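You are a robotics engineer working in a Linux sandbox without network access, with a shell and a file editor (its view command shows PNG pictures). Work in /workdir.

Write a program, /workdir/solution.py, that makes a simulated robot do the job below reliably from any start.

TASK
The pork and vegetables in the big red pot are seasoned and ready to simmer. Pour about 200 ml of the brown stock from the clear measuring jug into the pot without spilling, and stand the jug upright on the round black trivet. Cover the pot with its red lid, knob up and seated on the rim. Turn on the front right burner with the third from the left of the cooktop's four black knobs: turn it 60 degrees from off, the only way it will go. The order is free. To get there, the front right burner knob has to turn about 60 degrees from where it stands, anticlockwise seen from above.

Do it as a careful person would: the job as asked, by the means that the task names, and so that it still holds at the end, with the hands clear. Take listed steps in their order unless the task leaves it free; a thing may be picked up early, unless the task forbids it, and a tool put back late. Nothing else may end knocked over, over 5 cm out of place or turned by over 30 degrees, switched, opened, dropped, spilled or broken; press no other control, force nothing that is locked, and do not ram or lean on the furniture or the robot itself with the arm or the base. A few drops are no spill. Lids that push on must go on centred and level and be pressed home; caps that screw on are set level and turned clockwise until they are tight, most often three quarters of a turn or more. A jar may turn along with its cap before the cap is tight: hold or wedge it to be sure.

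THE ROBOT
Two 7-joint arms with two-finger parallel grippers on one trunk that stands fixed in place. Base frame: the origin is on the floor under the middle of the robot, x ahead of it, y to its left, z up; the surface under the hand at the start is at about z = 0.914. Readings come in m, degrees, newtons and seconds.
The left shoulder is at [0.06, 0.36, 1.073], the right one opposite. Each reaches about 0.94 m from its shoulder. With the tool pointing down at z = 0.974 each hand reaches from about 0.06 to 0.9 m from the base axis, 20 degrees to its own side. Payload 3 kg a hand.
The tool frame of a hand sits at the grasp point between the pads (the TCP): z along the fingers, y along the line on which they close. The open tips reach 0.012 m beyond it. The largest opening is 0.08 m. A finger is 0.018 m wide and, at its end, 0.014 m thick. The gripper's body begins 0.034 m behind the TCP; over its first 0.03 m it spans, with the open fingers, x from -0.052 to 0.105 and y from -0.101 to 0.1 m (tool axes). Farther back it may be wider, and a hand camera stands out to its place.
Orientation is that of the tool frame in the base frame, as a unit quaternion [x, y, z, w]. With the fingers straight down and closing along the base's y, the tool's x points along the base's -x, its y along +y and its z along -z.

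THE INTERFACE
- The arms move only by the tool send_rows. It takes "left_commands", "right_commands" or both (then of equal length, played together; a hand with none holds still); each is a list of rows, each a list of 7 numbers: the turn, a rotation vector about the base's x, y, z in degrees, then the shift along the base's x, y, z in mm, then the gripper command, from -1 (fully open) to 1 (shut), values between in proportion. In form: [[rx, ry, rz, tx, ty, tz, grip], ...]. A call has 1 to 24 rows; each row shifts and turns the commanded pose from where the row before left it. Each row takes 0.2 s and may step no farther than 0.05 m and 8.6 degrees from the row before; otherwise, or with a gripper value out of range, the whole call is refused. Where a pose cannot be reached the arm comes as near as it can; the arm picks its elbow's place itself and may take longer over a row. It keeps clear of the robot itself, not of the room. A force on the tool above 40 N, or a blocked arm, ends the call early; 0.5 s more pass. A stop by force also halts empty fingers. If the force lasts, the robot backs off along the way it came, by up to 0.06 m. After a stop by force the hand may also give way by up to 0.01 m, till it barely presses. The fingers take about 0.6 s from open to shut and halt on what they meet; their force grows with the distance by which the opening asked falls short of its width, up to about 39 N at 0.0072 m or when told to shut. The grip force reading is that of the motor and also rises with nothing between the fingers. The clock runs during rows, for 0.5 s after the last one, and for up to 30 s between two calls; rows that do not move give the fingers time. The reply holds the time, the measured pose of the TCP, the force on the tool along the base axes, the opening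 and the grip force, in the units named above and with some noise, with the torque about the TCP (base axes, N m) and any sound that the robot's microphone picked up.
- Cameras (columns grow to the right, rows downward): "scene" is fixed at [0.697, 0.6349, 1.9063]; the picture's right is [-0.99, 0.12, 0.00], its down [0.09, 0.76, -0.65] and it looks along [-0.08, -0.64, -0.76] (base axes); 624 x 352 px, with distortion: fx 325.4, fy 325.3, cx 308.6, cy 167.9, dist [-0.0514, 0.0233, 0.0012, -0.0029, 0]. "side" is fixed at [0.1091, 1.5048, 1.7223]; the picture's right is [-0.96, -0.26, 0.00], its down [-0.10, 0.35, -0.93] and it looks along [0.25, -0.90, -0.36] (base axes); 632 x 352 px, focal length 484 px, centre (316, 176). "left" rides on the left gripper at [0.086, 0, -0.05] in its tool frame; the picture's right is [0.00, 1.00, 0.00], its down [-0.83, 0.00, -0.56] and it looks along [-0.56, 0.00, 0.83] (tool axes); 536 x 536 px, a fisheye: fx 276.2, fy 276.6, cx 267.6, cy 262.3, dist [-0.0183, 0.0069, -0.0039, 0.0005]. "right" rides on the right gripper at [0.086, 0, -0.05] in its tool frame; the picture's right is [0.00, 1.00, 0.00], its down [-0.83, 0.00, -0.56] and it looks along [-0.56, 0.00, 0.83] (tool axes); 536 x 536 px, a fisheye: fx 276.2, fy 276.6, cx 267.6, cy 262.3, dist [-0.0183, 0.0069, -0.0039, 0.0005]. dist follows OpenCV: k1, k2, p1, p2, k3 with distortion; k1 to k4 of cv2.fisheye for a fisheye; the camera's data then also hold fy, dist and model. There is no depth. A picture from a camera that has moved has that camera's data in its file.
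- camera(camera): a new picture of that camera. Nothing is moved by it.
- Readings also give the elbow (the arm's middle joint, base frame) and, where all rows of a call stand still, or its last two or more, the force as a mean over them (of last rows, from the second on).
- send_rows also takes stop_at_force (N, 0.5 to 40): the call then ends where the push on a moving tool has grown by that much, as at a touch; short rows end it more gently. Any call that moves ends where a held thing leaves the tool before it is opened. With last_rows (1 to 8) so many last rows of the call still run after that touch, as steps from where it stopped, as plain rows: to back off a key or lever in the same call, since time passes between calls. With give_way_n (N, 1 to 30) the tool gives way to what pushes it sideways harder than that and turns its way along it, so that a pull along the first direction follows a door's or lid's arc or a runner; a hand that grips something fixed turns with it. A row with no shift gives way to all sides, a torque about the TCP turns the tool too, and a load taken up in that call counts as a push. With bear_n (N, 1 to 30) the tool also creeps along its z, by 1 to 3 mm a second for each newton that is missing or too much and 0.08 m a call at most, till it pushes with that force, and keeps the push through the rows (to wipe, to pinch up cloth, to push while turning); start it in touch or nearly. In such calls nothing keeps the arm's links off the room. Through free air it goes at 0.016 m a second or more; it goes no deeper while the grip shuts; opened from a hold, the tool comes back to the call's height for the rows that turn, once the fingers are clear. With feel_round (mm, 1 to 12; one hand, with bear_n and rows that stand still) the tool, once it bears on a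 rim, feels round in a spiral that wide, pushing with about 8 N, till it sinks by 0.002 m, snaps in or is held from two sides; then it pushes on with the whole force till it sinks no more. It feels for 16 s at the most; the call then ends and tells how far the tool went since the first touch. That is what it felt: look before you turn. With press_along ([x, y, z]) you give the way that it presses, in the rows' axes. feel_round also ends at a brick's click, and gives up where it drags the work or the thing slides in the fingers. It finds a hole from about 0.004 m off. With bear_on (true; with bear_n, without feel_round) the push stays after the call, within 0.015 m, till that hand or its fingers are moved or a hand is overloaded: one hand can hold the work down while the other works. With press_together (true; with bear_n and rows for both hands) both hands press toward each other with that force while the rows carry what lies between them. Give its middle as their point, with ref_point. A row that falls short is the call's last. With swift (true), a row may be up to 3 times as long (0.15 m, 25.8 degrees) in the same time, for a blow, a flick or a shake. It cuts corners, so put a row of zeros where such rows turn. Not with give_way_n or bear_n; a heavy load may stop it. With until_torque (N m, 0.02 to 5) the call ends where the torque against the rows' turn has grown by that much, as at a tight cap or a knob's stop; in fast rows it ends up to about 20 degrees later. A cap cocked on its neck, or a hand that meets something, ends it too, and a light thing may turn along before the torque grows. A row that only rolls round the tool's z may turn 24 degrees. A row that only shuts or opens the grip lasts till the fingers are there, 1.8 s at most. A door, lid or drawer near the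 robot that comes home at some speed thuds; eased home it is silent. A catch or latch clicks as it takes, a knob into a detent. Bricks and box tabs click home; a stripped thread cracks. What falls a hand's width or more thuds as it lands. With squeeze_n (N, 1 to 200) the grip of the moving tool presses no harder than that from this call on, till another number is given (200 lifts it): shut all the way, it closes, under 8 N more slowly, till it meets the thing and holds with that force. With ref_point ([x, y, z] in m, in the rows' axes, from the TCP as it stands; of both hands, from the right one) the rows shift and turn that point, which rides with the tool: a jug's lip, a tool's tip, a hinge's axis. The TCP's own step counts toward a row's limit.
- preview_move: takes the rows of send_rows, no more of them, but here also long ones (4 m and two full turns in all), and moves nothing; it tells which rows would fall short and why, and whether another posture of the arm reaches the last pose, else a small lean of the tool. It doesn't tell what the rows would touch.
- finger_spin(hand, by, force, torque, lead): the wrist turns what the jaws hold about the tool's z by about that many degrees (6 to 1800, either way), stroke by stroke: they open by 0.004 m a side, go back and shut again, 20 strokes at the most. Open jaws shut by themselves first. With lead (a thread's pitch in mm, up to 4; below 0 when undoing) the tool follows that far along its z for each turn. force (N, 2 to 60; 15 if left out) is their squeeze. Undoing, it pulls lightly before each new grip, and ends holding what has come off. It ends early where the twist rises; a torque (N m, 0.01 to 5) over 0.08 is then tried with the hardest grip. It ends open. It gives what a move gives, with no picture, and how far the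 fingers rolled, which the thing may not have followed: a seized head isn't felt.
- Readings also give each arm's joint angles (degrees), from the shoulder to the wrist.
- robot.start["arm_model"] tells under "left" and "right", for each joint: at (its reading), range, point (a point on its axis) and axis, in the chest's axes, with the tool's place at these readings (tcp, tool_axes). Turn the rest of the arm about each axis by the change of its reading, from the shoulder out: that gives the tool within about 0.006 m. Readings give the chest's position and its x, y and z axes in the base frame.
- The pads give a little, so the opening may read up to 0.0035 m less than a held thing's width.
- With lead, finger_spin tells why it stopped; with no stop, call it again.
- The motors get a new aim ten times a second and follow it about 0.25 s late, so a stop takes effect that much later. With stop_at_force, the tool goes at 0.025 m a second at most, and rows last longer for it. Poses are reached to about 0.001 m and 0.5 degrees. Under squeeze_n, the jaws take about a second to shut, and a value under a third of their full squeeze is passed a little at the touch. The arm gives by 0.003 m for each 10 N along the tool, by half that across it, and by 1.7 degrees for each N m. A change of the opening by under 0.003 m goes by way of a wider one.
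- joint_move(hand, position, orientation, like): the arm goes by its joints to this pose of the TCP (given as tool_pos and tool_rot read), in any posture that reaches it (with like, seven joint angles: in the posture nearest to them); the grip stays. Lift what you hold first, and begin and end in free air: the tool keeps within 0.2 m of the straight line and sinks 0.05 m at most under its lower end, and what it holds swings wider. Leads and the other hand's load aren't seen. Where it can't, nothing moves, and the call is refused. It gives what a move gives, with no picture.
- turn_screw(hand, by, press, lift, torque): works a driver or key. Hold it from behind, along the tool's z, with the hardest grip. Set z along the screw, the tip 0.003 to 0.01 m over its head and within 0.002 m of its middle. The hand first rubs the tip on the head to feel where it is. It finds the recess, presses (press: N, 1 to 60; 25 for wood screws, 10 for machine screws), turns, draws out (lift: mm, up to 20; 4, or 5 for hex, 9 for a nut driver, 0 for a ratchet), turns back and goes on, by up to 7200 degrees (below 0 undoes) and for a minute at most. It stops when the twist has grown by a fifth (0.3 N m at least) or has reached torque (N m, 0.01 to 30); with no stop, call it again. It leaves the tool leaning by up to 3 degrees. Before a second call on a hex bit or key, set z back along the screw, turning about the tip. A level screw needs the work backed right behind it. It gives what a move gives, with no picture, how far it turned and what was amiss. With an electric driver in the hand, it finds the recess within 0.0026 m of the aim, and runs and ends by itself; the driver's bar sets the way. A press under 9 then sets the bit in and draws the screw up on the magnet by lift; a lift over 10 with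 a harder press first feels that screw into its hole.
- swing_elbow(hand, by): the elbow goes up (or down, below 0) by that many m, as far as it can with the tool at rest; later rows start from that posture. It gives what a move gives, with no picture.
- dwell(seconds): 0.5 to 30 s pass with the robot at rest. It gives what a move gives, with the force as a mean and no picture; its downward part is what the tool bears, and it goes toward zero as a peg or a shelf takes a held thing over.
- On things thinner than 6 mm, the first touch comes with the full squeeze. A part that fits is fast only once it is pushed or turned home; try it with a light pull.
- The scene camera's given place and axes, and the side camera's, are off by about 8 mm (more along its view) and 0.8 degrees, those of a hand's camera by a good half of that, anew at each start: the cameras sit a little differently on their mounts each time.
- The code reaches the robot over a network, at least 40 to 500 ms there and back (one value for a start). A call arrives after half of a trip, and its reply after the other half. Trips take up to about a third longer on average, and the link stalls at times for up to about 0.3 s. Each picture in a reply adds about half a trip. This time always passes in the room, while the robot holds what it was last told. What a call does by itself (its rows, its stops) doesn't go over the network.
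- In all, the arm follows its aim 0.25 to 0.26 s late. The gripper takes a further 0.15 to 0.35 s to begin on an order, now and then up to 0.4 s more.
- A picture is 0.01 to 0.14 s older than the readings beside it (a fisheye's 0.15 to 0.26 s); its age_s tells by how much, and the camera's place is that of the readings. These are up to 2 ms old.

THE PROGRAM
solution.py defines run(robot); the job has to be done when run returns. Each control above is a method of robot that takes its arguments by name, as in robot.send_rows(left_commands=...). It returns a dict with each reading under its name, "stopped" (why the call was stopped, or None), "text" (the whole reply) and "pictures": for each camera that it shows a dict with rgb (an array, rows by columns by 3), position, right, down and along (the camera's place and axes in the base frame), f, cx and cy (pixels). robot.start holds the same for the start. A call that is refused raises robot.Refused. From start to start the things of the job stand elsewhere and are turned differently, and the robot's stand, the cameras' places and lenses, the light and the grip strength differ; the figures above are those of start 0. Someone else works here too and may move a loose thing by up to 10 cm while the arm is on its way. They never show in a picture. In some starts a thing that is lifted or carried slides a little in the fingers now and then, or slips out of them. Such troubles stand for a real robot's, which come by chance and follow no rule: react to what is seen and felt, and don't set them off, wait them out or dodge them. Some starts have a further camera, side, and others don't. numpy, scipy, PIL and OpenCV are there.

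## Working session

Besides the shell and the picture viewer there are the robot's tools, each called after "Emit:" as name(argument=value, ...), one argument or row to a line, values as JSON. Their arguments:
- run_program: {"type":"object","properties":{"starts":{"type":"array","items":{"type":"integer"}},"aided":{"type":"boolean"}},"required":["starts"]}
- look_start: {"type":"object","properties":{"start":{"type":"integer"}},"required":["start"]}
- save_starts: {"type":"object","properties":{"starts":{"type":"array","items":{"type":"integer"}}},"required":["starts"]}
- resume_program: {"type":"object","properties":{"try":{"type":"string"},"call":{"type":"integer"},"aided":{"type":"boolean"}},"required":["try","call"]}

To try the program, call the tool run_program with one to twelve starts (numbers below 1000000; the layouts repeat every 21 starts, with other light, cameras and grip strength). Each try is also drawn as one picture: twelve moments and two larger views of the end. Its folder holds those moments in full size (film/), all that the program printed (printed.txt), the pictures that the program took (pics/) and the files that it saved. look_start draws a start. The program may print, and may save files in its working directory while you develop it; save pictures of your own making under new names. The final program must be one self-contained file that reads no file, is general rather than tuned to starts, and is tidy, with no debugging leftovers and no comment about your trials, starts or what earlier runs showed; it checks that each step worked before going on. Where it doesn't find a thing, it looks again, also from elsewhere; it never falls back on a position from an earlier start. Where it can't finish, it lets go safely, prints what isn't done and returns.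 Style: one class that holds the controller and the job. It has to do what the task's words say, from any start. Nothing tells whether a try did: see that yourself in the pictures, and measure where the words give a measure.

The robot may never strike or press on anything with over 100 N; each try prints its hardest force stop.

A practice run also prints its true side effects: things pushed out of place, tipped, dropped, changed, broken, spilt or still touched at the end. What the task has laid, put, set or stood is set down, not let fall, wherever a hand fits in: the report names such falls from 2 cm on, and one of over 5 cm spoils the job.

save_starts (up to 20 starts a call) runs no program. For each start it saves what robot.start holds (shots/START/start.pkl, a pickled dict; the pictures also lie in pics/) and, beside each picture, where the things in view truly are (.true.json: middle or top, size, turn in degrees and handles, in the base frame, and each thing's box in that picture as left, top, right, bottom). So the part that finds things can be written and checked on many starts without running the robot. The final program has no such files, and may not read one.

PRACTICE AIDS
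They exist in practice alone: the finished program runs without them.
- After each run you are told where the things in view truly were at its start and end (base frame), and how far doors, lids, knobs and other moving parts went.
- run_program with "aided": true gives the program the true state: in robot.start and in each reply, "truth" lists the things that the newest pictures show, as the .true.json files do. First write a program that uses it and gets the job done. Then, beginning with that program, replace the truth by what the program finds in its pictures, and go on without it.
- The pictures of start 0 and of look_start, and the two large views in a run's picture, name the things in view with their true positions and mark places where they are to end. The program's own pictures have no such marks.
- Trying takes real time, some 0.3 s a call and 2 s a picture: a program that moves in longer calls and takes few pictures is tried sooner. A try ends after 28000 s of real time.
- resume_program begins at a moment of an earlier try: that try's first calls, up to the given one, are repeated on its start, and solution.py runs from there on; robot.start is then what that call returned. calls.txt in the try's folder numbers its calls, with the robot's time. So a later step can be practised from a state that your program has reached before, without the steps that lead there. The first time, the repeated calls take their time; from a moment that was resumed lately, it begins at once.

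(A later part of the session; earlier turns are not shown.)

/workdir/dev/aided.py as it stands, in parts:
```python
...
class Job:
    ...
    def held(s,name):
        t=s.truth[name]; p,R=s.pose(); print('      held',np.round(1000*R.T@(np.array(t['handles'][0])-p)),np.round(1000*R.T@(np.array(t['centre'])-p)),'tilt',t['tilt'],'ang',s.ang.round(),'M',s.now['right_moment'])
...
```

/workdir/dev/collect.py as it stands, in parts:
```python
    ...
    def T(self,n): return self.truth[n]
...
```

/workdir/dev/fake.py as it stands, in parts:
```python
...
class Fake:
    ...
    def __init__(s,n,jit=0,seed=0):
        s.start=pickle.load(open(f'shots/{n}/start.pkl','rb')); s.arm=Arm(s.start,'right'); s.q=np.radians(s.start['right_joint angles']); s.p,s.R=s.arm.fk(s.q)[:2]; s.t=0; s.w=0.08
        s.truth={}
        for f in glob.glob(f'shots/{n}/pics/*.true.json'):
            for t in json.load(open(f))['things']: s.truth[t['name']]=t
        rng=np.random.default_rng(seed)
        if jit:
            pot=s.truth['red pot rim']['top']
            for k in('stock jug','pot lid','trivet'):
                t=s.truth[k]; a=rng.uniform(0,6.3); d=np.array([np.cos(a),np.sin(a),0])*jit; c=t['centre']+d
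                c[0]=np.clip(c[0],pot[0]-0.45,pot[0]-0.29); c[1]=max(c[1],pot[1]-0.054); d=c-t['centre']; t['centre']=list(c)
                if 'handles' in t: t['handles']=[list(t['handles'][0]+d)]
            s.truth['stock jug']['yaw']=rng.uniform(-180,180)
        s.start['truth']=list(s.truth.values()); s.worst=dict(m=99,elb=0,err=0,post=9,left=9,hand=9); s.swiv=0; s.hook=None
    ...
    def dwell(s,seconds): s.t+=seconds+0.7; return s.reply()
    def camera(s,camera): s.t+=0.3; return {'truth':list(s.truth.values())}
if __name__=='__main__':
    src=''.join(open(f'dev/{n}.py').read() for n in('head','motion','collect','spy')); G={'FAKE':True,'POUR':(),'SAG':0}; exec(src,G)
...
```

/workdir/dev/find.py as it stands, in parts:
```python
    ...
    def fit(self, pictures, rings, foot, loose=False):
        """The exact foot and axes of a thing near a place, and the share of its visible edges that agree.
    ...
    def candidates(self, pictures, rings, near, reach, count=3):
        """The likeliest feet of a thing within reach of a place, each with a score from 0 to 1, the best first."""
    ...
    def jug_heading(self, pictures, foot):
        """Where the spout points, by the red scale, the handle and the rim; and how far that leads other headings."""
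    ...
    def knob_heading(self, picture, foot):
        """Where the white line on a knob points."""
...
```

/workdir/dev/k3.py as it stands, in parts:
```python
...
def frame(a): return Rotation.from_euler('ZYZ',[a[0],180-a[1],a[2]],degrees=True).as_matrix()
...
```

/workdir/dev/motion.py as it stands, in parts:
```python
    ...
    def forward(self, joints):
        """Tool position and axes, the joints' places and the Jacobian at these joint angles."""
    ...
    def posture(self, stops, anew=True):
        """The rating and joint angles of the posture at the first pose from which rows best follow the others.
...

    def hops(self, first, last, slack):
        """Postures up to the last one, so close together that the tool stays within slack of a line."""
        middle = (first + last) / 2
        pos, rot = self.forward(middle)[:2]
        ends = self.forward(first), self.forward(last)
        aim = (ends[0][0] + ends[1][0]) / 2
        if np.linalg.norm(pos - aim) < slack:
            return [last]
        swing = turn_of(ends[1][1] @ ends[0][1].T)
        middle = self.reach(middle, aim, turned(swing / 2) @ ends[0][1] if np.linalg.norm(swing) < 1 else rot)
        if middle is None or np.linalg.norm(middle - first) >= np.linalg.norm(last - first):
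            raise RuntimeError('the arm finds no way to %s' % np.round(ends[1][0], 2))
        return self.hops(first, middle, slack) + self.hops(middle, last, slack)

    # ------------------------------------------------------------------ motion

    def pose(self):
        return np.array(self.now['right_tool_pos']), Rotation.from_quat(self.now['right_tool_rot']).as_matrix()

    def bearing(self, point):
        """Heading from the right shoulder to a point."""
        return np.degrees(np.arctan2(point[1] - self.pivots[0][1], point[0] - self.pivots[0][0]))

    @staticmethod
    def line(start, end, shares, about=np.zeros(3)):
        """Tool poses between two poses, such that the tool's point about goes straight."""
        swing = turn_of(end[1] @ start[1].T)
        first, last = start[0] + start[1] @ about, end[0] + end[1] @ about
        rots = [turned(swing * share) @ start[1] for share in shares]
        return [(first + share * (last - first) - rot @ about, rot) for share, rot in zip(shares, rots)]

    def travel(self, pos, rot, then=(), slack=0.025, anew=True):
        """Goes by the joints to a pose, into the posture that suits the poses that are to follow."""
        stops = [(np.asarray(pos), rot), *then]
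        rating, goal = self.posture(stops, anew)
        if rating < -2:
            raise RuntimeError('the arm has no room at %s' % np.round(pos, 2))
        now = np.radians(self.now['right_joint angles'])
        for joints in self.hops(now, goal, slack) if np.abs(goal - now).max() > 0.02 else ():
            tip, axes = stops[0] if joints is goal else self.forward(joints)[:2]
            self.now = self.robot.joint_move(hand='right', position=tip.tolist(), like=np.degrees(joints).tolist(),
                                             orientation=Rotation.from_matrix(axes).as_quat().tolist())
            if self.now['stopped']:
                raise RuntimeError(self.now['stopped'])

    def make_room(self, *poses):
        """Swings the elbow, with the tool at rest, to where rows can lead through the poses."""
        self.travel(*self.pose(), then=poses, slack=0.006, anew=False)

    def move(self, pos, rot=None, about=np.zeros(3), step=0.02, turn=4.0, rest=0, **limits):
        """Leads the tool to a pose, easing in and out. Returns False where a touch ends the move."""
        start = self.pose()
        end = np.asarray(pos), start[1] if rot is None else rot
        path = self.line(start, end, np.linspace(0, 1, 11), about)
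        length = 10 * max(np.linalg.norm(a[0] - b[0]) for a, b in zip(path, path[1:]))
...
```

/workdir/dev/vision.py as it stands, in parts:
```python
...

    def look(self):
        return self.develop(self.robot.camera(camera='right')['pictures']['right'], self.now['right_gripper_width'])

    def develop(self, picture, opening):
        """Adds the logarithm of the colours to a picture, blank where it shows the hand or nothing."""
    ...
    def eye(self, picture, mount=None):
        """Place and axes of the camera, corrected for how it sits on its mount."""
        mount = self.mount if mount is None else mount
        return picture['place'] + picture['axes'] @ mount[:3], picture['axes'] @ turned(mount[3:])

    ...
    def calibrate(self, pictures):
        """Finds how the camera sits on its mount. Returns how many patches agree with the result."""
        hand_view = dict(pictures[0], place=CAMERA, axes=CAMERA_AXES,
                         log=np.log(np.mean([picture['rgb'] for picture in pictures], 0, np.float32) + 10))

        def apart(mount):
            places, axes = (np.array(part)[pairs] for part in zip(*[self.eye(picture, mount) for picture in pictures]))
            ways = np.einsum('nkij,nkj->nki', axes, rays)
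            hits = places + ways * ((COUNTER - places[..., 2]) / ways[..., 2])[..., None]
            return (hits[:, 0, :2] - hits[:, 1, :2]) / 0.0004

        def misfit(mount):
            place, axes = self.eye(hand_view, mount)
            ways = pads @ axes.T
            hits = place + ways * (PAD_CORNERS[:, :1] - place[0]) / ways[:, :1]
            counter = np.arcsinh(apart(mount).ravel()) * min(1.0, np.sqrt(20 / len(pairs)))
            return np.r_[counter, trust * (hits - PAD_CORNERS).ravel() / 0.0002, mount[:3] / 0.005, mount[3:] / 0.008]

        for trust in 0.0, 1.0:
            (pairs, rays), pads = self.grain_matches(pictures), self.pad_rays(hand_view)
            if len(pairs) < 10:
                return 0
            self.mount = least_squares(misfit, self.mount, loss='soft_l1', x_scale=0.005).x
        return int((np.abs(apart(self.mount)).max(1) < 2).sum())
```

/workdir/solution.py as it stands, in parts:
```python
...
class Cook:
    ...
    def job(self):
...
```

```bash
cd /workdir/dev; cp head.py head_old.py; cp motion.py motion_old.py; cp vision.py vision_old.py
cat > head.py <<'E'
"""Pour stock into the pot, stand the jug on the trivet, cover the pot and turn on the burner.

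The right arm does the whole job and finds the things with the camera on its hand.
Lengths are in m and angles in degrees, but joint angles and rotation vectors are in radians.
"""
import collections
import itertools

import cv2
import numpy as np
from scipy.optimize import least_squares
from scipy.spatial.transform import Rotation

ORIGIN = np.zeros(3)
UP = np.array([0.0, 0.0, 1.0])
HEADINGS = Rotation.from_euler('z', np.arange(360)[:, None], degrees=True).as_matrix()
ATTEMPTS = 5

# The hand: its camera and the outer tip corners of its open pads, in the tool frame.
CAMERA = np.array([0.086, 0.0, -0.05])
CAMERA_AXES = np.array([[0.0, -0.827, -0.5622], [1.0, 0.0, 0.0], [0.0, -0.5622, 0.827]])
PAD_CORNERS = np.array([[0.009, 0.0492, 0.009], [0.009, -0.0492, 0.009]])
OPEN = 0.08

# The counter in front of the robot, and the camera's places and the hand's turns that show all of it.
COUNTER = 0.914
WORKTOP, WORKTOP_REACH = np.array([0.7, -0.08, COUNTER]), 0.55
SWEEP = [((0.47, -0.27, 1.33), (0, -10, 0)), ((0.50, -0.16, 1.31), (0, 0, -90)),
         ((0.45, 0.08, 1.28), (15, 40, 180)), ((0.55, -0.15, 1.32), (-5, 45, 180))]

# Sizes of the things. The jug's frame has x toward the spout and z up from its foot.
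JUG_LIP = np.array([0.072, 0.0, 0.145])
JUG_TOE = np.array([0.047, 0.0, 0.0])
JUG_GRASP = np.array([-0.086, 0.0, 0.127])
JUG_TAPER = 0.09
HANDLE_WIDTH = 0.022
TRIVET_HEIGHT = 0.018
POT_HEIGHT = 0.140
LID_SEAT = 0.136
LID_GRASP = 0.060
LID_KNOB_WIDTH = 0.054
KNOB_GRASP = 0.027
KNOB_WIDTH = 0.010
KNOB_TURN = 60

# The stock. The jug hangs in balance from its handle at one tilt, and begins to pour at another.
POUR_ML = 200
ML_WEIGHT = 0.00981
ML_PER_DEGREE = 27
ML_PER_M = 7500
BALANCE_TILT = 52
LEVER_PER_DEGREE = 0.0016
FLOW_TILT = 55

# Weights on the logarithms of red, green and blue.
BRIGHT = np.array([0.3, 0.5, 0.2])
RED = np.array([1.0, -0.7, -0.3])
YELLOW = np.array([0.4, 0.6, -1.0])

# A round edge: its radius, its height over the thing's foot, and the colour in which it falls off outward.
Ring = collections.namedtuple('Ring', 'radius height colour')
RINGS = {'jug': [Ring(0.0517, 0.0615, YELLOW - 0.5 * BRIGHT)],
         'trivet': [Ring(0.0907, 0.0147, -0.7 * BRIGHT)],
         'lid': [Ring(0.1346, 0.0094, RED - 0.3 * BRIGHT), Ring(0.0272, 0.0644, -RED)],
         'pot': [Ring(0.1321, 0.1388, YELLOW + 0.4 * BRIGHT)],
         'knob': [Ring(0.0185, 0.0044, -0.5 * BRIGHT)]}


def way(heading):
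    """Level unit vector at a heading."""
    return np.array([np.cos(np.radians(heading)), np.sin(np.radians(heading)), 0.0])


def wrap(angle):
    return (angle + 180) % 360 - 180


def apart(a, b):
    """Level distance between two points."""
    return np.hypot(a[0] - b[0], a[1] - b[1])


def tipped(heading, tilt=0.0):
    """Axes of a thing that faces a heading and is tipped forward by tilt."""
    return Rotation.from_euler('ZY', [heading, tilt], degrees=True).as_matrix()


def facing(axes):
    """Heading and forward tilt of a thing with these axes."""
    return Rotation.from_matrix(axes).as_euler('ZYX', degrees=True)[:2]


def hand(heading, lean=0.0, roll=180.0):
    """Tool axes: fingers down, leaned toward a heading; roll 180 puts the camera on that side."""
    return Rotation.from_euler('ZYZ', [heading, 180 - lean, roll], degrees=True).as_matrix()


def turn_of(matrix):
    return Rotation.from_matrix(matrix).as_rotvec()


def turned(vector):
    return cv2.Rodrigues(np.asarray(vector, float))[0]


def summit(values, at):
    """Where the parabola through a local maximum and its neighbours peaks."""
    before, top, after = values[at - 1:at + 2]
    return at + 0.5 * (after - before) / max(2 * top - before - after, 1e-9)


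class Cook:
    """Controller of the right arm and its camera, and the job done with them."""

    def __init__(self, robot):
        self.robot = robot
        self.now = robot.start
        self.jaws = -1.0

        model = robot.start['arm_model']['right']
        chest = np.array(robot.start['chest position'])
        self.home = np.radians(model['at'])
        self.limits = np.radians(model['range'])
        self.pivots = np.array(model['point']) + chest
        self.axes = np.array(model['axis']) / np.linalg.norm(model['axis'], axis=1)[:, None]
        self.tool = np.array(model['tcp']) + chest, Rotation.from_matrix(np.array(model['tool_axes']).T).as_matrix()

        pos, rot = self.pose()
        self.camera_shift = pos + rot @ CAMERA - robot.start['pictures']['right']['position']
        self.mount = np.zeros(6)        # shift and turn of the camera on its mount
        self.album = []                 # the pictures from which those are found

        self.rings = dict(RINGS)
        self.places = {}                # where each thing's foot was last seen
        self.doubted = ORIGIN           # the last place that a close look did not bear out
        self.load = None                # the name of what the hand carries
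        self.held = ORIGIN, np.eye(3)   # its foot and axes in the tool frame
        self.full_weight = None
        self.knob_off = None
E
python - <<'E'
s=open('motion_old.py').read()
head=s[:s.index("    # ------------------------------------------------------------------ motion")]
head=head.replace("""    def hops(self""",'''    def easiest(self, plan, options):
        """The first option whose plan of poses leaves the arm plenty of room, or else the one that leaves most."""
        ratings = []
        for option in options:
            ratings.append(self.posture(plan(option))[0])
            if ratings[-1] > 12:
                break
        return options[int(np.argmax(ratings))]

    def hops(self''')
open('motion.py','w').write(head+'''    # ------------------------------------------------------------------ motion

    def do(self, control, **arguments):
        """Calls a control of the robot and keeps its readings."""
        try:
            self.now = getattr(self.robot, control)(**arguments)
        except self.robot.Refused as refusal:
            if 'may have moved' not in str(refusal):
                raise RuntimeError(refusal) from refusal
            self.now = self.robot.dwell(seconds=0.5)
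        if self.load and self.now['right_gripper_width'] < HANDLE_WIDTH / 2:
            lost, self.load = self.load, None
            self.places[lost] = np.r_[self.held_point(ORIGIN)[0][:2], COUNTER]
            raise RuntimeError('the %s slipped out' % lost)

    def pose(self):
        return np.array(self.now['right_tool_pos']), Rotation.from_quat(self.now['right_tool_rot']).as_matrix()

    def bearing(self, point):
        """Heading from the right shoulder to a point."""
        return np.degrees(np.arctan2(point[1] - self.pivots[0][1], point[0] - self.pivots[0][0]))

    @staticmethod
    def line(start, end, shares, about=ORIGIN):
        """Tool poses between two poses, such that the tool's point about goes straight."""
        swing = turn_of(end[1] @ start[1].T)
        first, last = start[0] + start[1] @ about, end[0] + end[1] @ about
        rots = [turned(swing * share) @ start[1] for share in shares]
        return [(first + share * (last - first) - rot @ about, rot) for share, rot in zip(shares, rots)]

    def travel(self, pos, rot, then=(), slack=0.025, anew=True):
        """Goes by the joints to a pose, into the posture that suits the poses that are to follow."""
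        stops = [(np.asarray(pos), rot), *then]
        rating, goal = self.posture(stops, anew)
        if rating < -2:
            raise RuntimeError('the arm has no room at %s' % np.round(pos, 2))
        now = np.radians(self.now['right_joint angles'])
        for joints in self.hops(now, goal, slack) if np.abs(goal - now).max() > 0.02 else ():
            tip, axes = stops[0] if joints is goal else self.forward(joints)[:2]
            self.do('joint_move', hand='right', position=tip.tolist(), like=np.degrees(joints).tolist(),
                    orientation=Rotation.from_matrix(axes).as_quat().tolist())
            if self.now['stopped']:
                raise RuntimeError(self.now['stopped'])

    def make_room(self, *poses):
        """Swings the elbow, with the tool at rest, to where rows can lead through the poses."""
        self.travel(*self.pose(), then=poses, slack=0.006, anew=False)

    def move(self, pos, rot=None, about=ORIGIN, step=0.02, turn=3.0, **limits):
        """Leads the tool to a pose by rows, easing in and out. Returns whether a touch ended the move."""
        start = self.pose()
        end = np.asarray(pos), start[1] if rot is None else rot
        path = self.line(start, end, np.linspace(0, 1, 11), about)
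        length = 10 * max(np.linalg.norm(a[0] - b[0]) for a, b in zip(path, path[1:]))
        count = max(2.0, length / step, np.degrees(np.linalg.norm(turn_of(end[1] @ start[1].T))) / turn)
        calls = int(np.ceil(count / 16))
        eased = 0.5 - 0.5 * np.cos(np.linspace(0, np.pi, int(np.ceil(count / calls)) + 1))
        for left in range(calls, 0, -1):
            path = self.line(self.pose(), end, eased / left, about)
            rows = [[*np.degrees(turn_of(b[1] @ a[1].T)), *1000 * (b[0] - a[0]), self.jaws]
                    for a, b in zip(path, path[1:])]
            self.do('send_rows', right_commands=np.array(rows).tolist(), **limits)
            if self.now['stopped']:
                if 'stop_at_force' in limits:
                    return True
                raise RuntimeError(self.now['stopped'])
            if 'bear_n' not in limits and np.linalg.norm(self.pose()[0] - path[-1][0]) > 0.015:
                raise RuntimeError('the arm does not reach %s' % np.round(path[-1][0], 2))
        return False

    def shift(self, by, **how):
        return self.move(self.pose()[0] + by, **how)

    def lead(self, goal, *then):
        """Moves a long way by rows, in parts where the elbow has to swing in between."""
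        for _ in range(4):
            if self.posture([self.pose(), goal, *then], anew=False)[0] > 6:
                break
            half = self.line(self.pose(), goal, [0.5])[0]
            self.make_room(half)
            self.move(*half)
        self.make_room(goal, *then)
        self.move(*goal)

    def grip(self, width, squeeze=200):
        self.jaws = 1 - 2 * width / OPEN
        self.do('send_rows', right_commands=[[0, 0, 0, 0, 0, 0, self.jaws]] * (1 if width else 3), squeeze_n=squeeze)

    def grasp(self, name, pose, width, squeeze=200):
        """Brings the open fingers to a pose and shuts them on a part of that width."""
        if self.move(*pose, step=0.008, stop_at_force=6):
            raise RuntimeError('the fingers met something on their way to the %s' % name)
        self.grip(0, squeeze)
        if abs(self.now['right_gripper_width'] - width) > 0.005:
            raise RuntimeError('the fingers missed the %s' % name)

    def let_go(self, back=0.045, height=COUNTER + 0.22):
        """Opens the fingers, draws them back and lifts the hand clear of the things."""
        self.load = None
        if self.jaws == 1:
            self.grip(min(OPEN, self.now['right_gripper_width'] + 0.028))
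        if self.pose()[0][2] < height:
            self.shift(-back * self.pose()[1][:, 2], step=0.012)
        pos, rot = self.pose()
        if pos[2] < height - 0.01:
            self.lead((pos + (height - pos[2]) * UP + min(0.03, height - pos[2]) * way(135), rot))

    def weigh(self, readings):
        """The mean weight of the load, and its mean moment about the line on which the fingers close."""
        total = np.zeros(2)
        for _ in range(readings):
            self.do('dwell', seconds=0.8)
            total += -self.now['right_mean force'][2], self.pose()[1][:, 1] @ self.now['right_moment']
        return total / readings

    def hold(self, pose, foot, axes):
        """Notes how a thing with this foot and these axes lies in the tool at a pose."""
        self.held = pose[1].T @ (foot - pose[0]), pose[1].T @ axes

    def held_point(self, point):
        """Where a point of the held thing is, and the thing's axes."""
        pos, rot = self.pose()
        return pos + rot @ (self.held[0] + self.held[1] @ point), rot @ self.held[1]

    def tool_for(self, point, target, axes):
        """The tool pose that puts a point of the held thing at a target, with the thing turned to these axes."""
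        rot = axes @ self.held[1].T
        return target - rot @ (self.held[0] + self.held[1] @ point), rot

    def carry(self, point, target, axes, **how):
        return self.move(*self.tool_for(point, target, axes), about=self.held[0] + self.held[1] @ point, **how)
''')
v=open('vision_old.py').read()
v=v.replace("""    def look(self):
        return""",'''    def look(self):
        """A picture from the hand, once it has come to rest."""
        self.do('dwell', seconds=0.5)
        return''')
v=v.replace("def apart(mount)","def gaps(mount)").replace("apart(mount).ravel()","gaps(mount).ravel()").replace("apart(self.mount)","gaps(self.mount)")
open('vision.py','w').write(v)
E
cat > job.py <<'E'

    # ------------------------------------------------------------------ looking for things

    def view(self, target, back=0.0, side=0.0, height=0.33):
        """A picture of a place from above, with the camera at least that far back and that far to the left."""
        def plan(option):
            far, heading = back + option[0], self.bearing(target) + option[1]
            rot = hand(heading, 22 + np.degrees(np.arctan2(far, height)))
            return [(target - far * way(heading) + side * way(heading + 90) + height * UP - rot @ CAMERA, rot)]

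        self.travel(*plan(self.easiest(plan, list(itertools.product((0, 0.08, 0.16), (-50, -30, -70, -10)))))[0])
        return self.look()

    def sweep(self, attempt):
        """Pictures of the whole worktop, taken from other places at each attempt."""
        aside = 0.05 * way(100 * attempt) + 0.02 * UP if attempt else ORIGIN
        pictures = []
        for camera, turns in SWEEP:
            self.travel(camera + aside - hand(*turns) @ CAMERA, hand(*turns))
            pictures.append(self.look())
        return pictures

    def spot(self, name, pictures, anywhere=False):
        """Notes where a thing shows, near its last place or anywhere. Returns whether it shows."""
        near, reach = (WORKTOP, WORKTOP_REACH) if anywhere else (self.places[name], 0.13)
        score, foot = self.candidates(pictures, self.rings[name], near, reach)[0]
        if score > 0.22:
            self.places[name] = foot
        return score > 0.22

    def seek(self, name):
        """Looks down on a thing where it was last seen, or else where a sweep finds it. Returns the picture."""
        self.grip(OPEN)
        for attempt in range(3):
            if attempt == 0 or self.spot(name, self.sweep(attempt), anywhere=True):
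                picture = self.view(self.places[name], back=0.04 * attempt)
                if self.spot(name, [picture]):
                    return picture
        raise RuntimeError('the %s is not to be seen' % name)

    def confirm(self, name):
        """Checks from close by that a thing is still at its place, and returns its foot as seen from here.

        A place that was doubted once and has since been found again from afar is trusted."""
        place = self.places[name]
        foot, _, agree = self.fit([self.look()], self.rings[name], place)
        if agree > 0.4 and apart(foot, place) < 0.006:
            return foot
        if apart(place, self.doubted) < 0.005:
            return place
        self.doubted = place
        raise RuntimeError('the %s is no longer where it was' % name)

    def third_knob(self, pictures):
        """The foot of the third knob from the left, in the best row of four that is symmetric about its middle."""
        found = [knob for knob in self.candidates(pictures, RINGS['knob'], WORKTOP, WORKTOP_REACH, 8) if knob[0] > 0.25]
        for row in sorted(itertools.combinations(found, 4), key=lambda row: -sum(knob[0] for knob in row)):
            a, b, c, d = sorted((knob[1] for knob in row), key=lambda foot: -foot[1])
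            if apart(a + d, b + c) < 0.015 and abs(np.cross(d - a, c - a)[2]) < 0.01 * apart(a, d):
                return c
        raise RuntimeError('the four knobs are not to be seen')

    def survey(self, attempt):
        """Takes the left hand out of the way, calibrates the camera and finds the things of the job."""
        step = 1000 * (np.array([0.25, 0.62, 1.35]) - self.now['left_tool_pos']) / 16
        self.do('send_rows', left_commands=[[0, 0, 0, *step.tolist(), -1]] * 16)
        pictures = self.sweep(attempt)
        self.album += pictures
        if self.calibrate(self.album) < 20:
            raise RuntimeError('the pictures of the counter do not match')
        self.places['knob'] = self.third_knob(pictures)
        for name, views in ('jug', pictures), ('trivet', pictures), ('lid', pictures), ('pot', pictures[-1:]):
            if not self.spot(name, views, anywhere=True) and name not in self.places:
                raise RuntimeError('the %s is not to be seen' % name)

    # ------------------------------------------------------------------ the jug

    def study_jug(self):
        """Finds the jug's place from all round and returns its heading."""
        pictures = [self.seek('jug')]
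        for back, side in (-0.055, -0.095), (-0.055, 0.095), (0.11, 0.0):
            pictures.append(self.view(self.places['jug'], back, side, 0.31))
        if len(self.album) < 8:
            self.album += pictures
            self.calibrate(self.album)
        self.places['jug'], _, agree = self.fit(pictures, self.rings['jug'], self.places['jug'])
        heading, lead = self.jug_heading(pictures, self.places['jug'])
        if agree < 0.5 or lead < 2:
            raise RuntimeError('it is not clear how the jug stands')
        return heading

    def spin_jug(self, heading, goal):
        """Takes the handle from above and turns the jug on the spot, toward a heading."""
        foot = self.places['jug']

        def plan(option):
            pose = foot + tipped(heading) @ JUG_GRASP, hand(heading, 0, option[0])
            self.hold(pose, foot, tipped(heading))
            return [(pose[0] + 0.11 * UP, pose[1]),
                    *[self.tool_for(ORIGIN, foot, tipped(heading + part)) for part in np.linspace(0, option[1], 4)]]

        by = wrap(goal - heading)
        roll = 0 if by < 0 else 180
        roll, by = self.easiest(plan, [(roll, by), (180 - roll, by), (roll, by / 2), (180 - roll, by / 2)])
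        above, *spin = plan((roll, by))
        self.travel(*above, then=spin)
        self.move(spin[0][0] + 0.045 * UP)
        self.confirm('jug')
        self.grasp('jug', spin[0], HANDLE_WIDTH)
        for part in by / 2, by:
            self.carry(ORIGIN, foot, tipped(heading + part), step=0.01, turn=5)
        self.let_go()

    def take_jug(self):
        """Turns the jug's handle to where the hand can take it from behind, takes it and lifts the jug."""
        def plan(heading):
            foot, ahead = self.places['jug'], way(heading)
            pos, rot, toe = foot + tipped(heading) @ JUG_GRASP, hand(heading, 90), foot + JUG_TOE[0] * ahead
            self.hold((pos, rot), foot, tipped(heading))
            return [(pos - 0.05 * ahead + 0.08 * UP, hand(heading, 65)), (pos - 0.04 * ahead, rot), (pos, rot),
                    *[self.tool_for(JUG_TOE, toe + rise * UP, tipped(heading, 35)) for rise in (0.0, 0.18)]]

        for _ in range(4):
            heading = self.study_jug()
            goals = list(self.bearing(self.places['jug']) + np.array([-65, -50, -80, -35, -95]))
            goal = self.easiest(plan, [heading] * int(abs(wrap(heading - goals[0])) < 15) + goals)
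            if abs(wrap(heading - goal)) < 6:
                break
            self.spin_jug(heading, goal)
        else:
            raise RuntimeError('the jug does not turn')
        above, behind, *then = plan(heading)
        self.travel(*above, then=[behind, *then])
        self.confirm('jug')
        self.move(*behind)
        self.confirm('jug')
        self.grasp('jug', then[0], HANDLE_WIDTH)
        self.load = 'jug'
        self.raise_jug()

    def raise_jug(self):
        """Tips the jug about its toe, so that it hangs nearly in balance, and lifts it higher than the pot."""
        toe, axes = self.held_point(JUG_TOE)
        heading = facing(axes)[0]
        self.carry(JUG_TOE, toe, tipped(heading, 33), step=0.008, turn=2.5)
        self.carry(JUG_TOE, toe + 0.02 * UP, tipped(heading, 35), step=0.008)
        self.lead(self.tool_for(JUG_TOE, np.r_[toe[:2], COUNTER + POT_HEIGHT + 0.04], tipped(heading, 39)))

    def feel_jug(self):
        """Weighs the jug, and tells from its moment whether it has turned in the fingers."""
        weight, moment = self.weigh(8)
        if weight < 1.0:
            raise RuntimeError('the hand does not bear the jug')
        slid = BALANCE_TILT + moment / weight / LEVER_PER_DEGREE - facing(self.held_point(ORIGIN)[1])[1]
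        if abs(slid) > 2.5:
            turn = turned(np.radians(np.clip(slid, -20, 20)) * self.held[1][:, 1])
            self.held = turn @ self.held[0], turn @ self.held[1]
        return weight

    def before_pot(self, back):
        """The tool pose that holds the jug high up and short of the pot."""
        heading = self.bearing(self.places['pot']) - 10
        lip = self.places['pot'] - back * way(heading) + (POT_HEIGHT + 0.15) * UP
        return self.tool_for(JUG_LIP, lip, tipped(heading, 39))

    def over_pot(self, tilt):
        """The lip, its place and the jug's axes for pouring; the lip sinks as the jug's wall rises off the rim."""
        heading = self.bearing(self.places['pot']) - 10
        height = POT_HEIGHT + np.interp(tilt, (44, 64), (0.080, 0.048))
        return JUG_LIP, self.places['pot'] - 0.065 * way(heading) + height * UP, tipped(heading, tilt)

    def pour_stock(self, attempt):
        """Pours in pulses and weighs the jug after each, so that the amount is approached from below."""
        if self.load is None:
            self.take_jug()
        self.lead(self.before_pot(0.17 + 0.02 * attempt))
        self.feel_jug()
        if not self.spot('pot', [self.look()]):
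            raise RuntimeError('the pot is not to be seen')
        self.lead(self.before_pot(0.17), *[self.tool_for(*self.over_pot(tilt)) for tilt in (44, 69)])
        self.carry(*self.over_pot(44), step=0.014, turn=2)
        self.places['pot'] = self.confirm('pot')
        self.carry(*self.over_pot(49), step=0.01, turn=1.5)
        weight = self.feel_jug()
        self.full_weight = self.full_weight or weight
        poured = (self.full_weight - weight) / ML_WEIGHT
        tilt = FLOW_TILT + max(poured + 10, 0.6 * POUR_ML) / ML_PER_DEGREE
        while poured < POUR_ML - 13:
            if tilt > 76:
                raise RuntimeError('only %.0f ml came out of the jug' % poured)
            self.carry(*self.over_pot(tilt), step=0.01, turn=2)
            self.weigh(2)
            self.carry(*self.over_pot(BALANCE_TILT), step=0.01)
            poured = (self.full_weight - self.weigh(8)[0]) / ML_WEIGHT
            tilt += min(3.3, (POUR_ML - poured) / ML_PER_DEGREE)
            full, sunk = RINGS['jug'][0], poured / ML_PER_M
            self.rings['jug'] = [Ring(full.radius - JUG_TAPER * sunk, full.height - sunk, full.colour)]
        print('Poured %.0f ml.' % poured)
        self.move(*self.before_pot(0.18))

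    def landing(self, foot, heading):
        """The tool poses by which the jug is stood on a place and left there."""
        toe = foot + JUG_TOE[0] * way(heading)
        return [*[self.tool_for(JUG_TOE, toe + rise * UP, tipped(heading, 30)) for rise in (0.035, 0.0)],
                *[self.tool_for(ORIGIN, foot - back * way(heading), tipped(heading)) for back in (0.0, 0.045)]]

    def landing_heading(self, foot):
        return self.easiest(lambda heading: self.landing(foot, heading),
                            self.bearing(foot) + np.array([-40, -30, -52, -64, -20]))

    def set_down_jug(self, foot, heading):
        """Lowers the jug onto its toe, rolls it upright and lets go of it."""
        self.lead(*self.landing(foot, heading))
        toe = foot + JUG_TOE[0] * way(heading)
        touched = self.carry(JUG_TOE, toe - 0.01 * UP, tipped(heading, 30), step=0.004, stop_at_force=2.5)
        if not touched or self.held_point(JUG_TOE)[0][2] > toe[2] + 0.02:
            raise RuntimeError('the jug did not touch down where it should')
        down = dict(press_along=[0, 0, -1])
        for tilt in 15, 0:
            toe = self.held_point(JUG_TOE)[0]
            self.carry(JUG_TOE, toe, tipped(heading, tilt), step=0.005, turn=1.5, bear_n=1.5, **down)
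        self.do('send_rows', right_commands=[[0, 0, 0, 0, 0, 0, self.jaws]] * 8, bear_n=3, **down)
        self.places['jug'] = np.r_[self.held_point(ORIGIN)[0][:2], foot[2]]
        self.let_go()

    def jug_on_trivet(self):
        if not self.spot('trivet', [self.seek('jug')]):
            self.seek('trivet')
        return apart(self.places['jug'], self.places['trivet']) < 0.035

    def stand_jug(self, attempt):
        """Looks past the jug at the trivet, from afar and from close by, and stands the jug on it."""
        def beside(back, side, height):
            toe = self.places['trivet'] - back * way(heading) - side * way(heading + 90) + height * UP
            return self.tool_for(JUG_TOE, toe, tipped(heading, 33))

        if self.load is None:
            if self.jug_on_trivet():
                return
            self.take_jug()
        heading = self.landing_heading(self.places['trivet'])
        self.lead(beside(0.04, (0.15, 0.22, 0.1)[attempt % 3], 0.17))
        self.feel_jug()
        if not self.spot('trivet', [self.look()]):
            raise RuntimeError('the trivet is not to be seen')
        heading = self.landing_heading(self.places['trivet'])
        self.lead(beside(0.02, 0.09, 0.07))
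        self.feel_jug()
        self.set_down_jug(self.confirm('trivet') + TRIVET_HEIGHT * UP, heading)
        if not self.jug_on_trivet():
            raise RuntimeError('the jug is not on the trivet')

    # ------------------------------------------------------------------ the lid

    def take_lid(self):
        """Takes the lid by its knob and lifts it."""
        def plan(heading):
            knob, rot = self.places['lid'] + LID_GRASP * UP, hand(heading, 55)
            return [(knob - 0.05 * rot[:, 2] + 0.02 * UP, rot), (knob, rot), self.lid_raised(knob, rot)]

        self.seek('lid')
        on_pot = self.places['lid'][2] > COUNTER + POT_HEIGHT / 2
        turns = np.array([-12, -25, 0] if on_pot else [-55, -40, -70, -25, -10])
        heading = self.easiest(plan, self.bearing(self.places['lid']) + turns)
        before, *then = plan(heading)
        self.travel(*before, then=then, slack=0.012)
        self.places['lid'] = self.confirm('lid')
        self.grasp('lid', plan(heading)[1], LID_KNOB_WIDTH)
        self.hold(self.pose(), self.pose()[0] - LID_GRASP * UP, tipped(heading))
        self.load = 'lid'
        self.shift(0.02 * UP + 0.005 * way(90), step=0.006)
        if self.weigh(1)[0] < 8:
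            self.load = None
            raise RuntimeError('the hand does not bear the lid')
        self.lead(self.lid_raised(*self.pose()))

    @staticmethod
    def lid_raised(pos, rot):
        """The tool pose above this one at which the lid clears the pot and stays off the wall on the right."""
        return np.array([pos[0], pos[1] + 0.025, COUNTER + POT_HEIGHT + LID_GRASP + 0.055]), rot

    def set_down_lid(self, foot, axes):
        """Lowers the lid until most of its weight is taken, and lets go of it."""
        self.carry(ORIGIN, foot + 0.016 * UP, axes, step=0.015)
        if not self.carry(ORIGIN, foot - 0.008 * UP, axes, step=0.003, stop_at_force=14):
            raise RuntimeError('the lid did not touch down')
        self.places['lid'] = foot
        self.let_go(back=0.08)

    def cover_pot(self, attempt):
        """Looks over the lid at the pot, from afar and from close by, and seats the lid on the rim."""
        def before(back, height):
            foot = self.places['pot'] - back * way(heading) + (LID_SEAT + height) * UP
            return self.tool_for(ORIGIN, foot, tipped(heading))

        if self.load is None:
            self.take_lid()
        heading = self.bearing(self.places['pot']) - 12
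        self.lead(before(0.22 + 0.04 * (attempt % 3), 0.06))
        picture = self.look()
        if not self.spot('pot', [picture]):
            raise RuntimeError('the pot is not to be seen')
        foot, axes, agree = self.fit([picture], RINGS['lid'], self.held_point(ORIGIN)[0], loose=True)
        if agree > 0.5:
            self.hold(self.pose(), foot, axes @ tipped(heading))
        self.lead(before(0.09, 0.03), before(0.0, 0.0))
        self.places['pot'] = self.confirm('pot')
        seat = self.places['pot'] + LID_SEAT * UP
        self.set_down_lid(seat, tipped(heading))
        foot, axes, agree = self.fit([self.look()], RINGS['lid'], seat, loose=True)
        if agree < 0.5 or apart(foot, seat) > 0.005 or foot[2] > seat[2] + 0.003 or axes[2, 2] < np.cos(np.radians(2)):
            raise RuntimeError('the lid is not seated on the rim')

    # ------------------------------------------------------------------ the knob

    def read_knob(self, attempt):
        """Looks down on the knob and returns the heading of its line."""
        rot = hand(-45, -15, 0)
        self.travel(self.places['knob'] + 0.05 * way(135 + 10 * attempt) + 0.21 * UP - rot @ CAMERA, rot)
        picture = self.look()
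        score, foot = self.candidates([picture], RINGS['knob'], self.places['knob'], 0.025, 1)[0]
        if score < 0.3:
            raise RuntimeError('the knob is not to be seen')
        self.places['knob'] = foot
        return self.knob_heading(picture, foot)

    def turn_on_burner(self, attempt):
        """Takes the knob's bar, with the hand leaned away from the pot, and turns it anticlockwise."""
        self.grip(KNOB_WIDTH + 0.025)
        self.travel(self.places['knob'] + 0.11 * way(125) + 0.25 * UP, hand(-45, 0, 0))
        heading = self.read_knob(attempt)
        self.knob_off = heading if self.knob_off is None else self.knob_off
        goal = self.knob_off + KNOB_TURN
        if abs(wrap(goal - heading)) > 7:
            bar = self.places['knob'] + KNOB_GRASP * UP
            first, last = hand(heading + 180, 15, 0), hand(goal + 180, 15, 0)
            self.travel(bar - 0.05 * first[:, 2], first, then=[(bar, first), (bar, last)], slack=0.01)
            self.grasp('knob', (bar, first), KNOB_WIDTH, squeeze=20)
            self.move(self.pose()[0], last, turn=4)
            self.let_go(height=COUNTER + 0.13)
            heading = self.read_knob(attempt)
        if abs(wrap(goal - heading)) > 7:
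            raise RuntimeError('the knob stands %.0f degrees from off' % wrap(heading - self.knob_off))

    # ------------------------------------------------------------------ the job

    def recover(self):
        """Brings the hand, and what it still carries, into free air."""
        self.do('dwell', seconds=0.5)
        if self.load == 'jug':
            self.raise_jug()
        elif self.load == 'lid':
            self.lead(self.lid_raised(*self.pose()))
        else:
            self.let_go()

    def free_hand(self, attempt):
        """Puts what the hand carries back where it was taken from, and draws the hand away."""
        if self.load == 'jug':
            foot = self.places['jug']
            heading = self.landing_heading(foot)
            self.lead(self.landing(foot + 0.14 * UP, heading)[0])
            self.set_down_jug(foot, heading)
        elif self.load == 'lid':
            foot = self.places['lid']
            axes = tipped(self.bearing(foot) - 40 + 10 * attempt)
            self.lead(self.tool_for(ORIGIN, np.r_[foot[:2], COUNTER + POT_HEIGHT + 0.05], axes))
            self.lead(self.tool_for(ORIGIN, foot + 0.03 * UP, axes), self.tool_for(ORIGIN, foot, axes))
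            self.set_down_lid(foot, axes)
        self.let_go()
        self.travel(np.array([0.5, -0.2, 1.25]), hand(-20, 0, 0))

    def persist(self, step):
        """Tries a step until it works, a few times at most, and returns whether it did."""
        for attempt in range(ATTEMPTS):
            try:
                if attempt:
                    self.recover()
                step(attempt)
                return True
            except (RuntimeError, self.robot.Refused) as trouble:
                print('Trouble: %s.' % trouble)
        return False

    def work(self):
        """Does the steps in turn. Without the stock in it, the pot is neither covered nor heated."""
        steps = {'finding the things': self.survey,
                 'pouring the stock': self.pour_stock,
                 'standing the jug on the trivet': self.stand_jug,
                 'covering the pot': self.cover_pot,
                 'turning on the burner': self.turn_on_burner}
        undone, go_on = [], True
        for name, step in steps.items():
            if not go_on:
                undone.append(name)
            elif not self.persist(step):
                undone.append(name)
                go_on = self.persist(self.clear_up) and step not in (self.survey, self.pour_stock)
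        if go_on:
            self.persist(self.free_hand)
        print('Not done: %s.' % ', '.join(undone) if undone else 'The job is done.')

    def clear_up(self, attempt):
        if not attempt:
            self.recover()
        self.free_hand(attempt)


def run(robot):
    Cook(robot).work()
E
cat > mk.sh <<'E'
#!/bin/bash
# mk.sh: clean build;  mk.sh dev: with logging wrapper
cd /workdir; cat dev/head.py dev/motion.py dev/vision.py dev/find.py dev/job.py > dev/clean.py
if [ "$1" = dev ]; then cat dev/clean.py dev/spy2.py > solution.py; elif [ "$1" = final ]; then cp dev/clean.py solution.py; fi
E
./mk.sh; python -c "import ast;ast.parse(open('clean.py').read())"; awk 'length>120' clean.py; wc clean.py; python -m pyflakes clean.py 2>&1 | head
```

```text
 1004  6029 51827 clean.py
python3.13: No module named pyflakes
```

```bash
cd /workdir/dev; wc head.py motion.py vision.py find.py job.py clean.py; tail -n 5 job.py
cat > spy2.py <<'E'


# ---- dev wrapper: logs calls, saves pictures
import contextlib as _cl, pickle as _pk, sys as _sys, time as _time, traceback as _tb
class _Spy:
    def __init__(s, robot):
        s.r = robot; s.start = robot.start; s.Refused = robot.Refused; s.t0 = _time.time(); s.lim = np.array(robot.start['arm_model']['right']['range']); s.n = 0
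    def __getattr__(s, name):
        def call(**k):
            s.n += 1; t = _time.time()
            try: r = getattr(s.r, name)(**k)
            except s.Refused as e:
                print('#%d REFUSED %s after %.0f s: %s' % (s.n, name, _time.time() - t, e), flush=True); raise
            if 'right_tool_pos' in r:
                q = np.array(r['right_joint angles']); m = np.minimum(q - s.lim[:, 0], s.lim[:, 1] - q).min()
                print('#%d %5.1f %4.0f+%.0f %-4s' % (s.n, r['clock'], t - s.t0, _time.time() - t, name[:4]), ' '.join('%.4f' % x for x in r['right_tool_pos']), 'F', r['right_wrist_force'], 'M', r['right_moment'], 'mF', r.get('right_mean force', ''), 'g', r['right_grasp_force'], 'w', r['right_gripper_width'], 'q', np.round(q).astype(int), 'elb %.3f' % r['right_elbow'][1], 'BAD' if m < 3 or r['right_elbow'][1] < -0.41 else '', (r['stopped'] or '')[:150], 'SOUND %s' % r['sound'] if r.get('sound') else '', flush=True)
                if 'thud' in r['text'] or 'heard' in r['text']: print('   TEXT', [l for l in r['text'].split('\n') if 'thud' in l or 'heard' in l])
            return r
        return call
def _short(x):
    if isinstance(x, np.ndarray): return np.round(x, 4).tolist() if x.size <= 6 else '..'
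    if isinstance(x, (float, np.floating)): return round(float(x), 3)
    if isinstance(x, (tuple, list)): return [_short(y) for y in x[:3]]
    if isinstance(x, dict): return 'pic'
    return x
def _trace(name, show):
    f = getattr(Cook, name)
    def g(self, *a, **k):
        if not show: print('>>', name, [x for x in a if isinstance(x, (str, int))], flush=True)
        r = f(self, *a, **k)
        if show: print('   ==', name, [x for x in a if isinstance(x, str)], _short(r), _short(self.mount) if name == 'calibrate' else '', flush=True)
        return r
    setattr(Cook, name, g)
_FAKE = globals().get('_FAKE')
if not _FAKE:
    _look = Cook.look
    def _saving(self):
        p = _look(self); self.count = getattr(self, 'count', 0) + 1
        name = 'snap_%02d_%s' % (self.count, _sys._getframe(1).f_code.co_name); print('   ', name)
        _pk.dump(dict({k: v for k, v in p.items() if k != 'log'}, tool=self.pose(), opening=self.now['right_gripper_width'], mount=self.mount, shift=self.camera_shift, places=dict(self.places)), open(name + '.pkl', 'wb'))
        return p
    Cook.look = _saving
    _fit = Cook.fit
    def _fit2(self, *a, **k):
        r = _fit(self, *a, **k)
        if _sys._getframe(1).f_code.co_name != 'candidates': print('   == fit', _sys._getframe(1).f_code.co_name, _short(r[0]), 'tilt', np.degrees(turn_of(r[1]))[:2].round(1), 'agree %.2f' % r[2])
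        return r
    Cook.fit = _fit2
    for _n in 'calibrate candidates jug_heading knob_heading weigh'.split(): _trace(_n, True)
for _n in 'survey pour_stock study_jug spin_jug raise_jug feel_jug stand_jug set_down_jug take_lid cover_pot set_down_lid turn_on_burner recover free_hand seek confirm'.split(): _trace(_n, False)
def run(robot):
    with open('log.txt', 'w') as f, _cl.redirect_stdout(f):
        try: Cook(_Spy(robot)).work()
        except Exception: print('CRASH', _tb.format_exc().replace('\n', ' | ')[-900:])
    print(''.join(l[:200] for l in open('log.txt') if any(k in l for k in ('CRASH', 'REFUSED', 'Trouble', 'Poured', 'done'))))
E
cat > fake2.py <<'E'
"""kinematic + logic test with truth in place of vision: fake2.py jitter movechance [starts]"""
import sys,io,contextlib,time,numpy as np
sys.path.insert(0,'/workdir/dev')
from fake import Fake
G={'_FAKE':True}; exec(open('/workdir/dev/clean.py').read()+open('/workdir/dev/spy2.py').read(),G)
globals().update({k:v for k,v in G.items() if not k.startswith('__')})
class World(Fake):
    def __init__(s,n,jit,seed,chance):
        super().__init__(n,jit,seed); T=s.truth; t=T['stock jug']; s.rng=np.random.default_rng(seed+1000); s.chance=chance
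        f=lambda c:np.array([c[0],c[1],COUNTER])
        s.obj={'jug':[f(t['centre']-0.0145*way(t['yaw'])),tipped(t['yaw']+180)],'lid':[f(T['pot lid']['centre']),np.eye(3)],'trivet':[f(T['trivet']['centre']),np.eye(3)],'pot':[f(T['red pot rim']['top']),np.eye(3)]}
        s.obj['knob']=[s.obj['pot'][0]+[-0.181,0.122,0],tipped(135)]; s.inhand=None; s.ml=0; s.hook=s.sync; s.moved=set(); s.calls=0
    def sync(s,p,R):
        if s.inhand:
            n,a,b=s.inhand; s.obj[n]=[p+R@a if n!='knob' else s.obj[n][0],R@b]
            if n=='jug': s.ml=max(s.ml,26*(facing(R@b)[1]-55))
        elif s.chance:
            for n in('jug','lid'):
                d=np.linalg.norm(s.obj[n][0]+0.1*UP-p)
                if n not in s.moved and d<0.25 and s.rng.random()<s.chance and s.obj[n][0][2]<COUNTER+0.005:
                    pot=s.obj['pot'][0]; c=s.obj[n][0]+s.rng.uniform(0.03,0.1)*way(s.rng.uniform(0,360)); c[0]=np.clip(c[0],pot[0]-0.45,pot[0]-0.29); c[1]=max(c[1],pot[1]-0.054); s.obj[n][0]=c; s.moved.add(n); print('!!!! moved',n)
    def reply(s):
        r=super().reply(); s.calls+=1
        if s.inhand:
            n=s.inhand[0]; r['right_gripper_width']={'jug':0.022,'lid':0.053,'knob':0.01}[n]; W={'jug':6-0.00981*s.ml,'lid':16.6,'knob':0}[n]; r['right_mean force']=[0,0,-W]
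            if n=='jug': r['right_moment']=s.R[:,1]*W*0.0016*(facing(s.obj[n][1])[1]-52)
        return r
    def send_rows(s,right_commands=None,left_commands=None,**k):
        rows=right_commands or []; stop=None
        if rows and rows[0][6]==1 and not s.inhand:
            for n,g in(('jug',JUG_GRASP),('lid',0.06*UP),('knob',0.027*UP)):
                o,A=s.obj[n]
                if np.linalg.norm(o+A@g-s.p)<0.008: s.inhand=n,s.R.T@(o-s.p),s.R.T@A
        if rows and rows[0][6]<1: s.inhand=None
        if s.inhand and 'stop_at_force' in k and s.inhand[0]!='knob':
            n,a,b=s.inhand; o=s.obj[n][0]; floor=COUNTER+(0.018*(apart(o,s.obj['trivet'][0])<0.09) if n=='jug' else 0.136*(apart(o,s.obj['pot'][0])<0.02))
            low=(o+s.obj[n][1]@JUG_TOE*(n=='jug'))[2]; fall=-sum(r[5] for r in rows)/1000
            if low-fall<floor: rows=[[x*(low-floor)/fall for x in r[:6]]+[r[6]] for r in rows]; stop='touch'
        r=super().send_rows(rows); r['stopped']=stop; return r
def name_of(rings): return next(n for n,r in RINGS.items() if np.allclose(r[0].colour,rings[0].colour))
class Blind(Cook):
    def look(s): s.do('dwell',seconds=0.5); return {}
    def calibrate(s,p): return 100
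    def third_knob(s,p): return s.w.obj['knob'][0]
    def candidates(s,p,rings,near,reach,count=3):
        f=s.w.obj[name_of(rings)][0]; return [(float(np.abs(f-near)[:2].max()<reach),f.copy())]
    def fit(s,p,rings,foot,loose=False):
        f=s.w.obj[name_of(rings)][0]; return (f.copy(),np.eye(3),1.0) if apart(f,foot)<0.008 else (foot,np.eye(3),0.0)
    def jug_heading(s,p,f): return facing(s.w.obj['jug'][1])[0],9
    def knob_heading(s,p,f): return facing(s.w.obj['knob'][1])[0]
if __name__=='__main__':
    jit,chance=map(float,sys.argv[1:3]); quiet=len(sys.argv)!=4
    for n in map(int,sys.argv[3:]) if len(sys.argv)>3 else range(21):
        w=World(n%21,jit,n,chance); c=Blind(G['_Spy'](w)); c.w=w; buf=io.StringIO(); t0=time.time()
        with contextlib.redirect_stdout(buf): c.work()
        o=w.obj; L=buf.getvalue().split('\n')
        ok=apart(o['jug'][0],o['trivet'][0])<0.01 and apart(o['lid'][0],o['pot'][0])<0.003 and abs(wrap(facing(o['knob'][1])[0]-195))<3 and 185<w.ml<215
        print(n,'OK' if ok else 'FAIL','t%.0f c%d cpu%.0f'%(w.t,w.calls,time.time()-t0),' '.join('%s %.3g'%kv for kv in w.worst.items()),[l[:60] for l in L if 'Trouble' in l or 'Not done' in l or '!!' in l] or '')
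        if not quiet: open('/tmp/fake.log','w').write(buf.getvalue())
E
cd /workdir; timeout 550 python dev/fake2.py 0 0
```

```text
   139    695   5178 head.py
   236   1439  12500 motion.py
   107    737   6483 vision.py
   112    881   6975 find.py
   410   2277  20691 job.py
  1004   6029  51827 clean.py
  2008  12058 103654 total
        self.free_hand(attempt)


def run(robot):
    Cook(robot).work()Traceback (most recent call last):
  File "/workdir/dev/fake2.py", line 55, in <module>
    with contextlib.redirect_stdout(buf): c.work()
                                          ~~~~~~^^
  File "<string>", line 990, in work
  File "<string>", line 973, in persist
  File "<string>", line 1034, in g
  File "<string>", line 660, in survey
  File "<string>", line 250, in do
  File "<string>", line 1021, in call
KeyError: 'text'
```

```bash
cd /workdir; sed -i "s/r=super().reply(); s.calls+=1/r=super().reply(); s.calls+=1; r['text']=''/" dev/fake2.py; timeout 570 python dev/fake2.py 0 0
```

```text
0 OK t433 c268 cpu5 m 24.7 elb -0.372 err 0.000195 post 0.145 left 0.257 hand 0.0306 ['Trouble: the arm has no room at [0.52 0.23 1.14].', 'Trouble: the arm has no room at [0.52 0.23 1.14].', 'Trouble: the arm has no room at [0.52 0.23 1.14].']
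1 OK t299 c175 cpu5 m 17.9 elb -0.373 err 0.000199 post 0.134 left 0.177 hand 0.0717 
2 OK t294 c176 cpu3 m 23.5 elb -0.372 err 0.000199 post 0.147 left 0.238 hand 0.089 
3 OK t297 c175 cpu4 m 21.4 elb -0.377 err 0.00019 post 0.167 left 0.258 hand 0.0943 
4 OK t293 c174 cpu3 m 20.6 elb -0.36 err 0.0051 post 0.183 left 0.25 hand 0.0742 
5 OK t289 c171 cpu3 m 24.6 elb -0.372 err 0.000186 post 0.203 left 0.273 hand 0.0928 
6 OK t302 c179 cpu5 m 16.9 elb -0.371 err 0.000193 post 0.122 left 0.203 hand 0.0517 
7 OK t289 c174 cpu6 m 16.7 elb -0.374 err 0.000196 post 0.146 left 0.253 hand 0.0892 
8 OK t298 c177 cpu5 m 24.9 elb -0.372 err 0.000198 post 0.149 left 0.26 hand 0.0928 
9 OK t296 c178 cpu4 m 14.2 elb -0.377 err 0.000197 post 0.168 left 0.33 hand 0.0901 
10 OK t297 c175 cpu3 m 21 elb -0.372 err 0.0002 post 0.178 left 0.238 hand 0.0638 
11 OK t292 c171 cpu3 m 20.3 elb -0.366 err 0.00368 post 0.202 left 0.318 hand 0.0927 
12 OK t293 c178 cpu4 m 16.9 elb -0.371 err 0.000199 post 0.137 left 0.25 hand 0.0724 
13 OK t300 c178 cpu3 m 15.7 elb -0.381 err 0.000199 post 0.159 left 0.271 hand 0.0778 
14 OK t288 c171 cpu3 m 24.5 elb -0.372 err 0.000197 post 0.162 left 0.265 hand 0.0759 
15 OK t262 c156 cpu3 m 20.6 elb -0.361 err 0.00539 post 0.19 left 0.249 hand 0.0778 
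16 OK t292 c173 cpu3 m 25.3 elb -0.372 err 0.000191 post 0.183 left 0.212 hand 0.0928 
17 OK t293 c174 cpu3 m 13.2 elb -0.374 err 0.0002 post 0.137 left 0.266 hand 0.0743 
18 OK t297 c178 cpu3 m 24.2 elb -0.372 err 0.000198 post 0.164 left 0.325 hand 0.0923 
19 OK t295 c175 cpu3 m 20.5 elb -0.373 err 0.00418 post 0.203 left 0.342 hand 0.0855 
20 OK t300 c177 cpu4 m 24.6 elb -0.372 err 0.000195 post 0.145 left 0.256 hand 0.0733 
```

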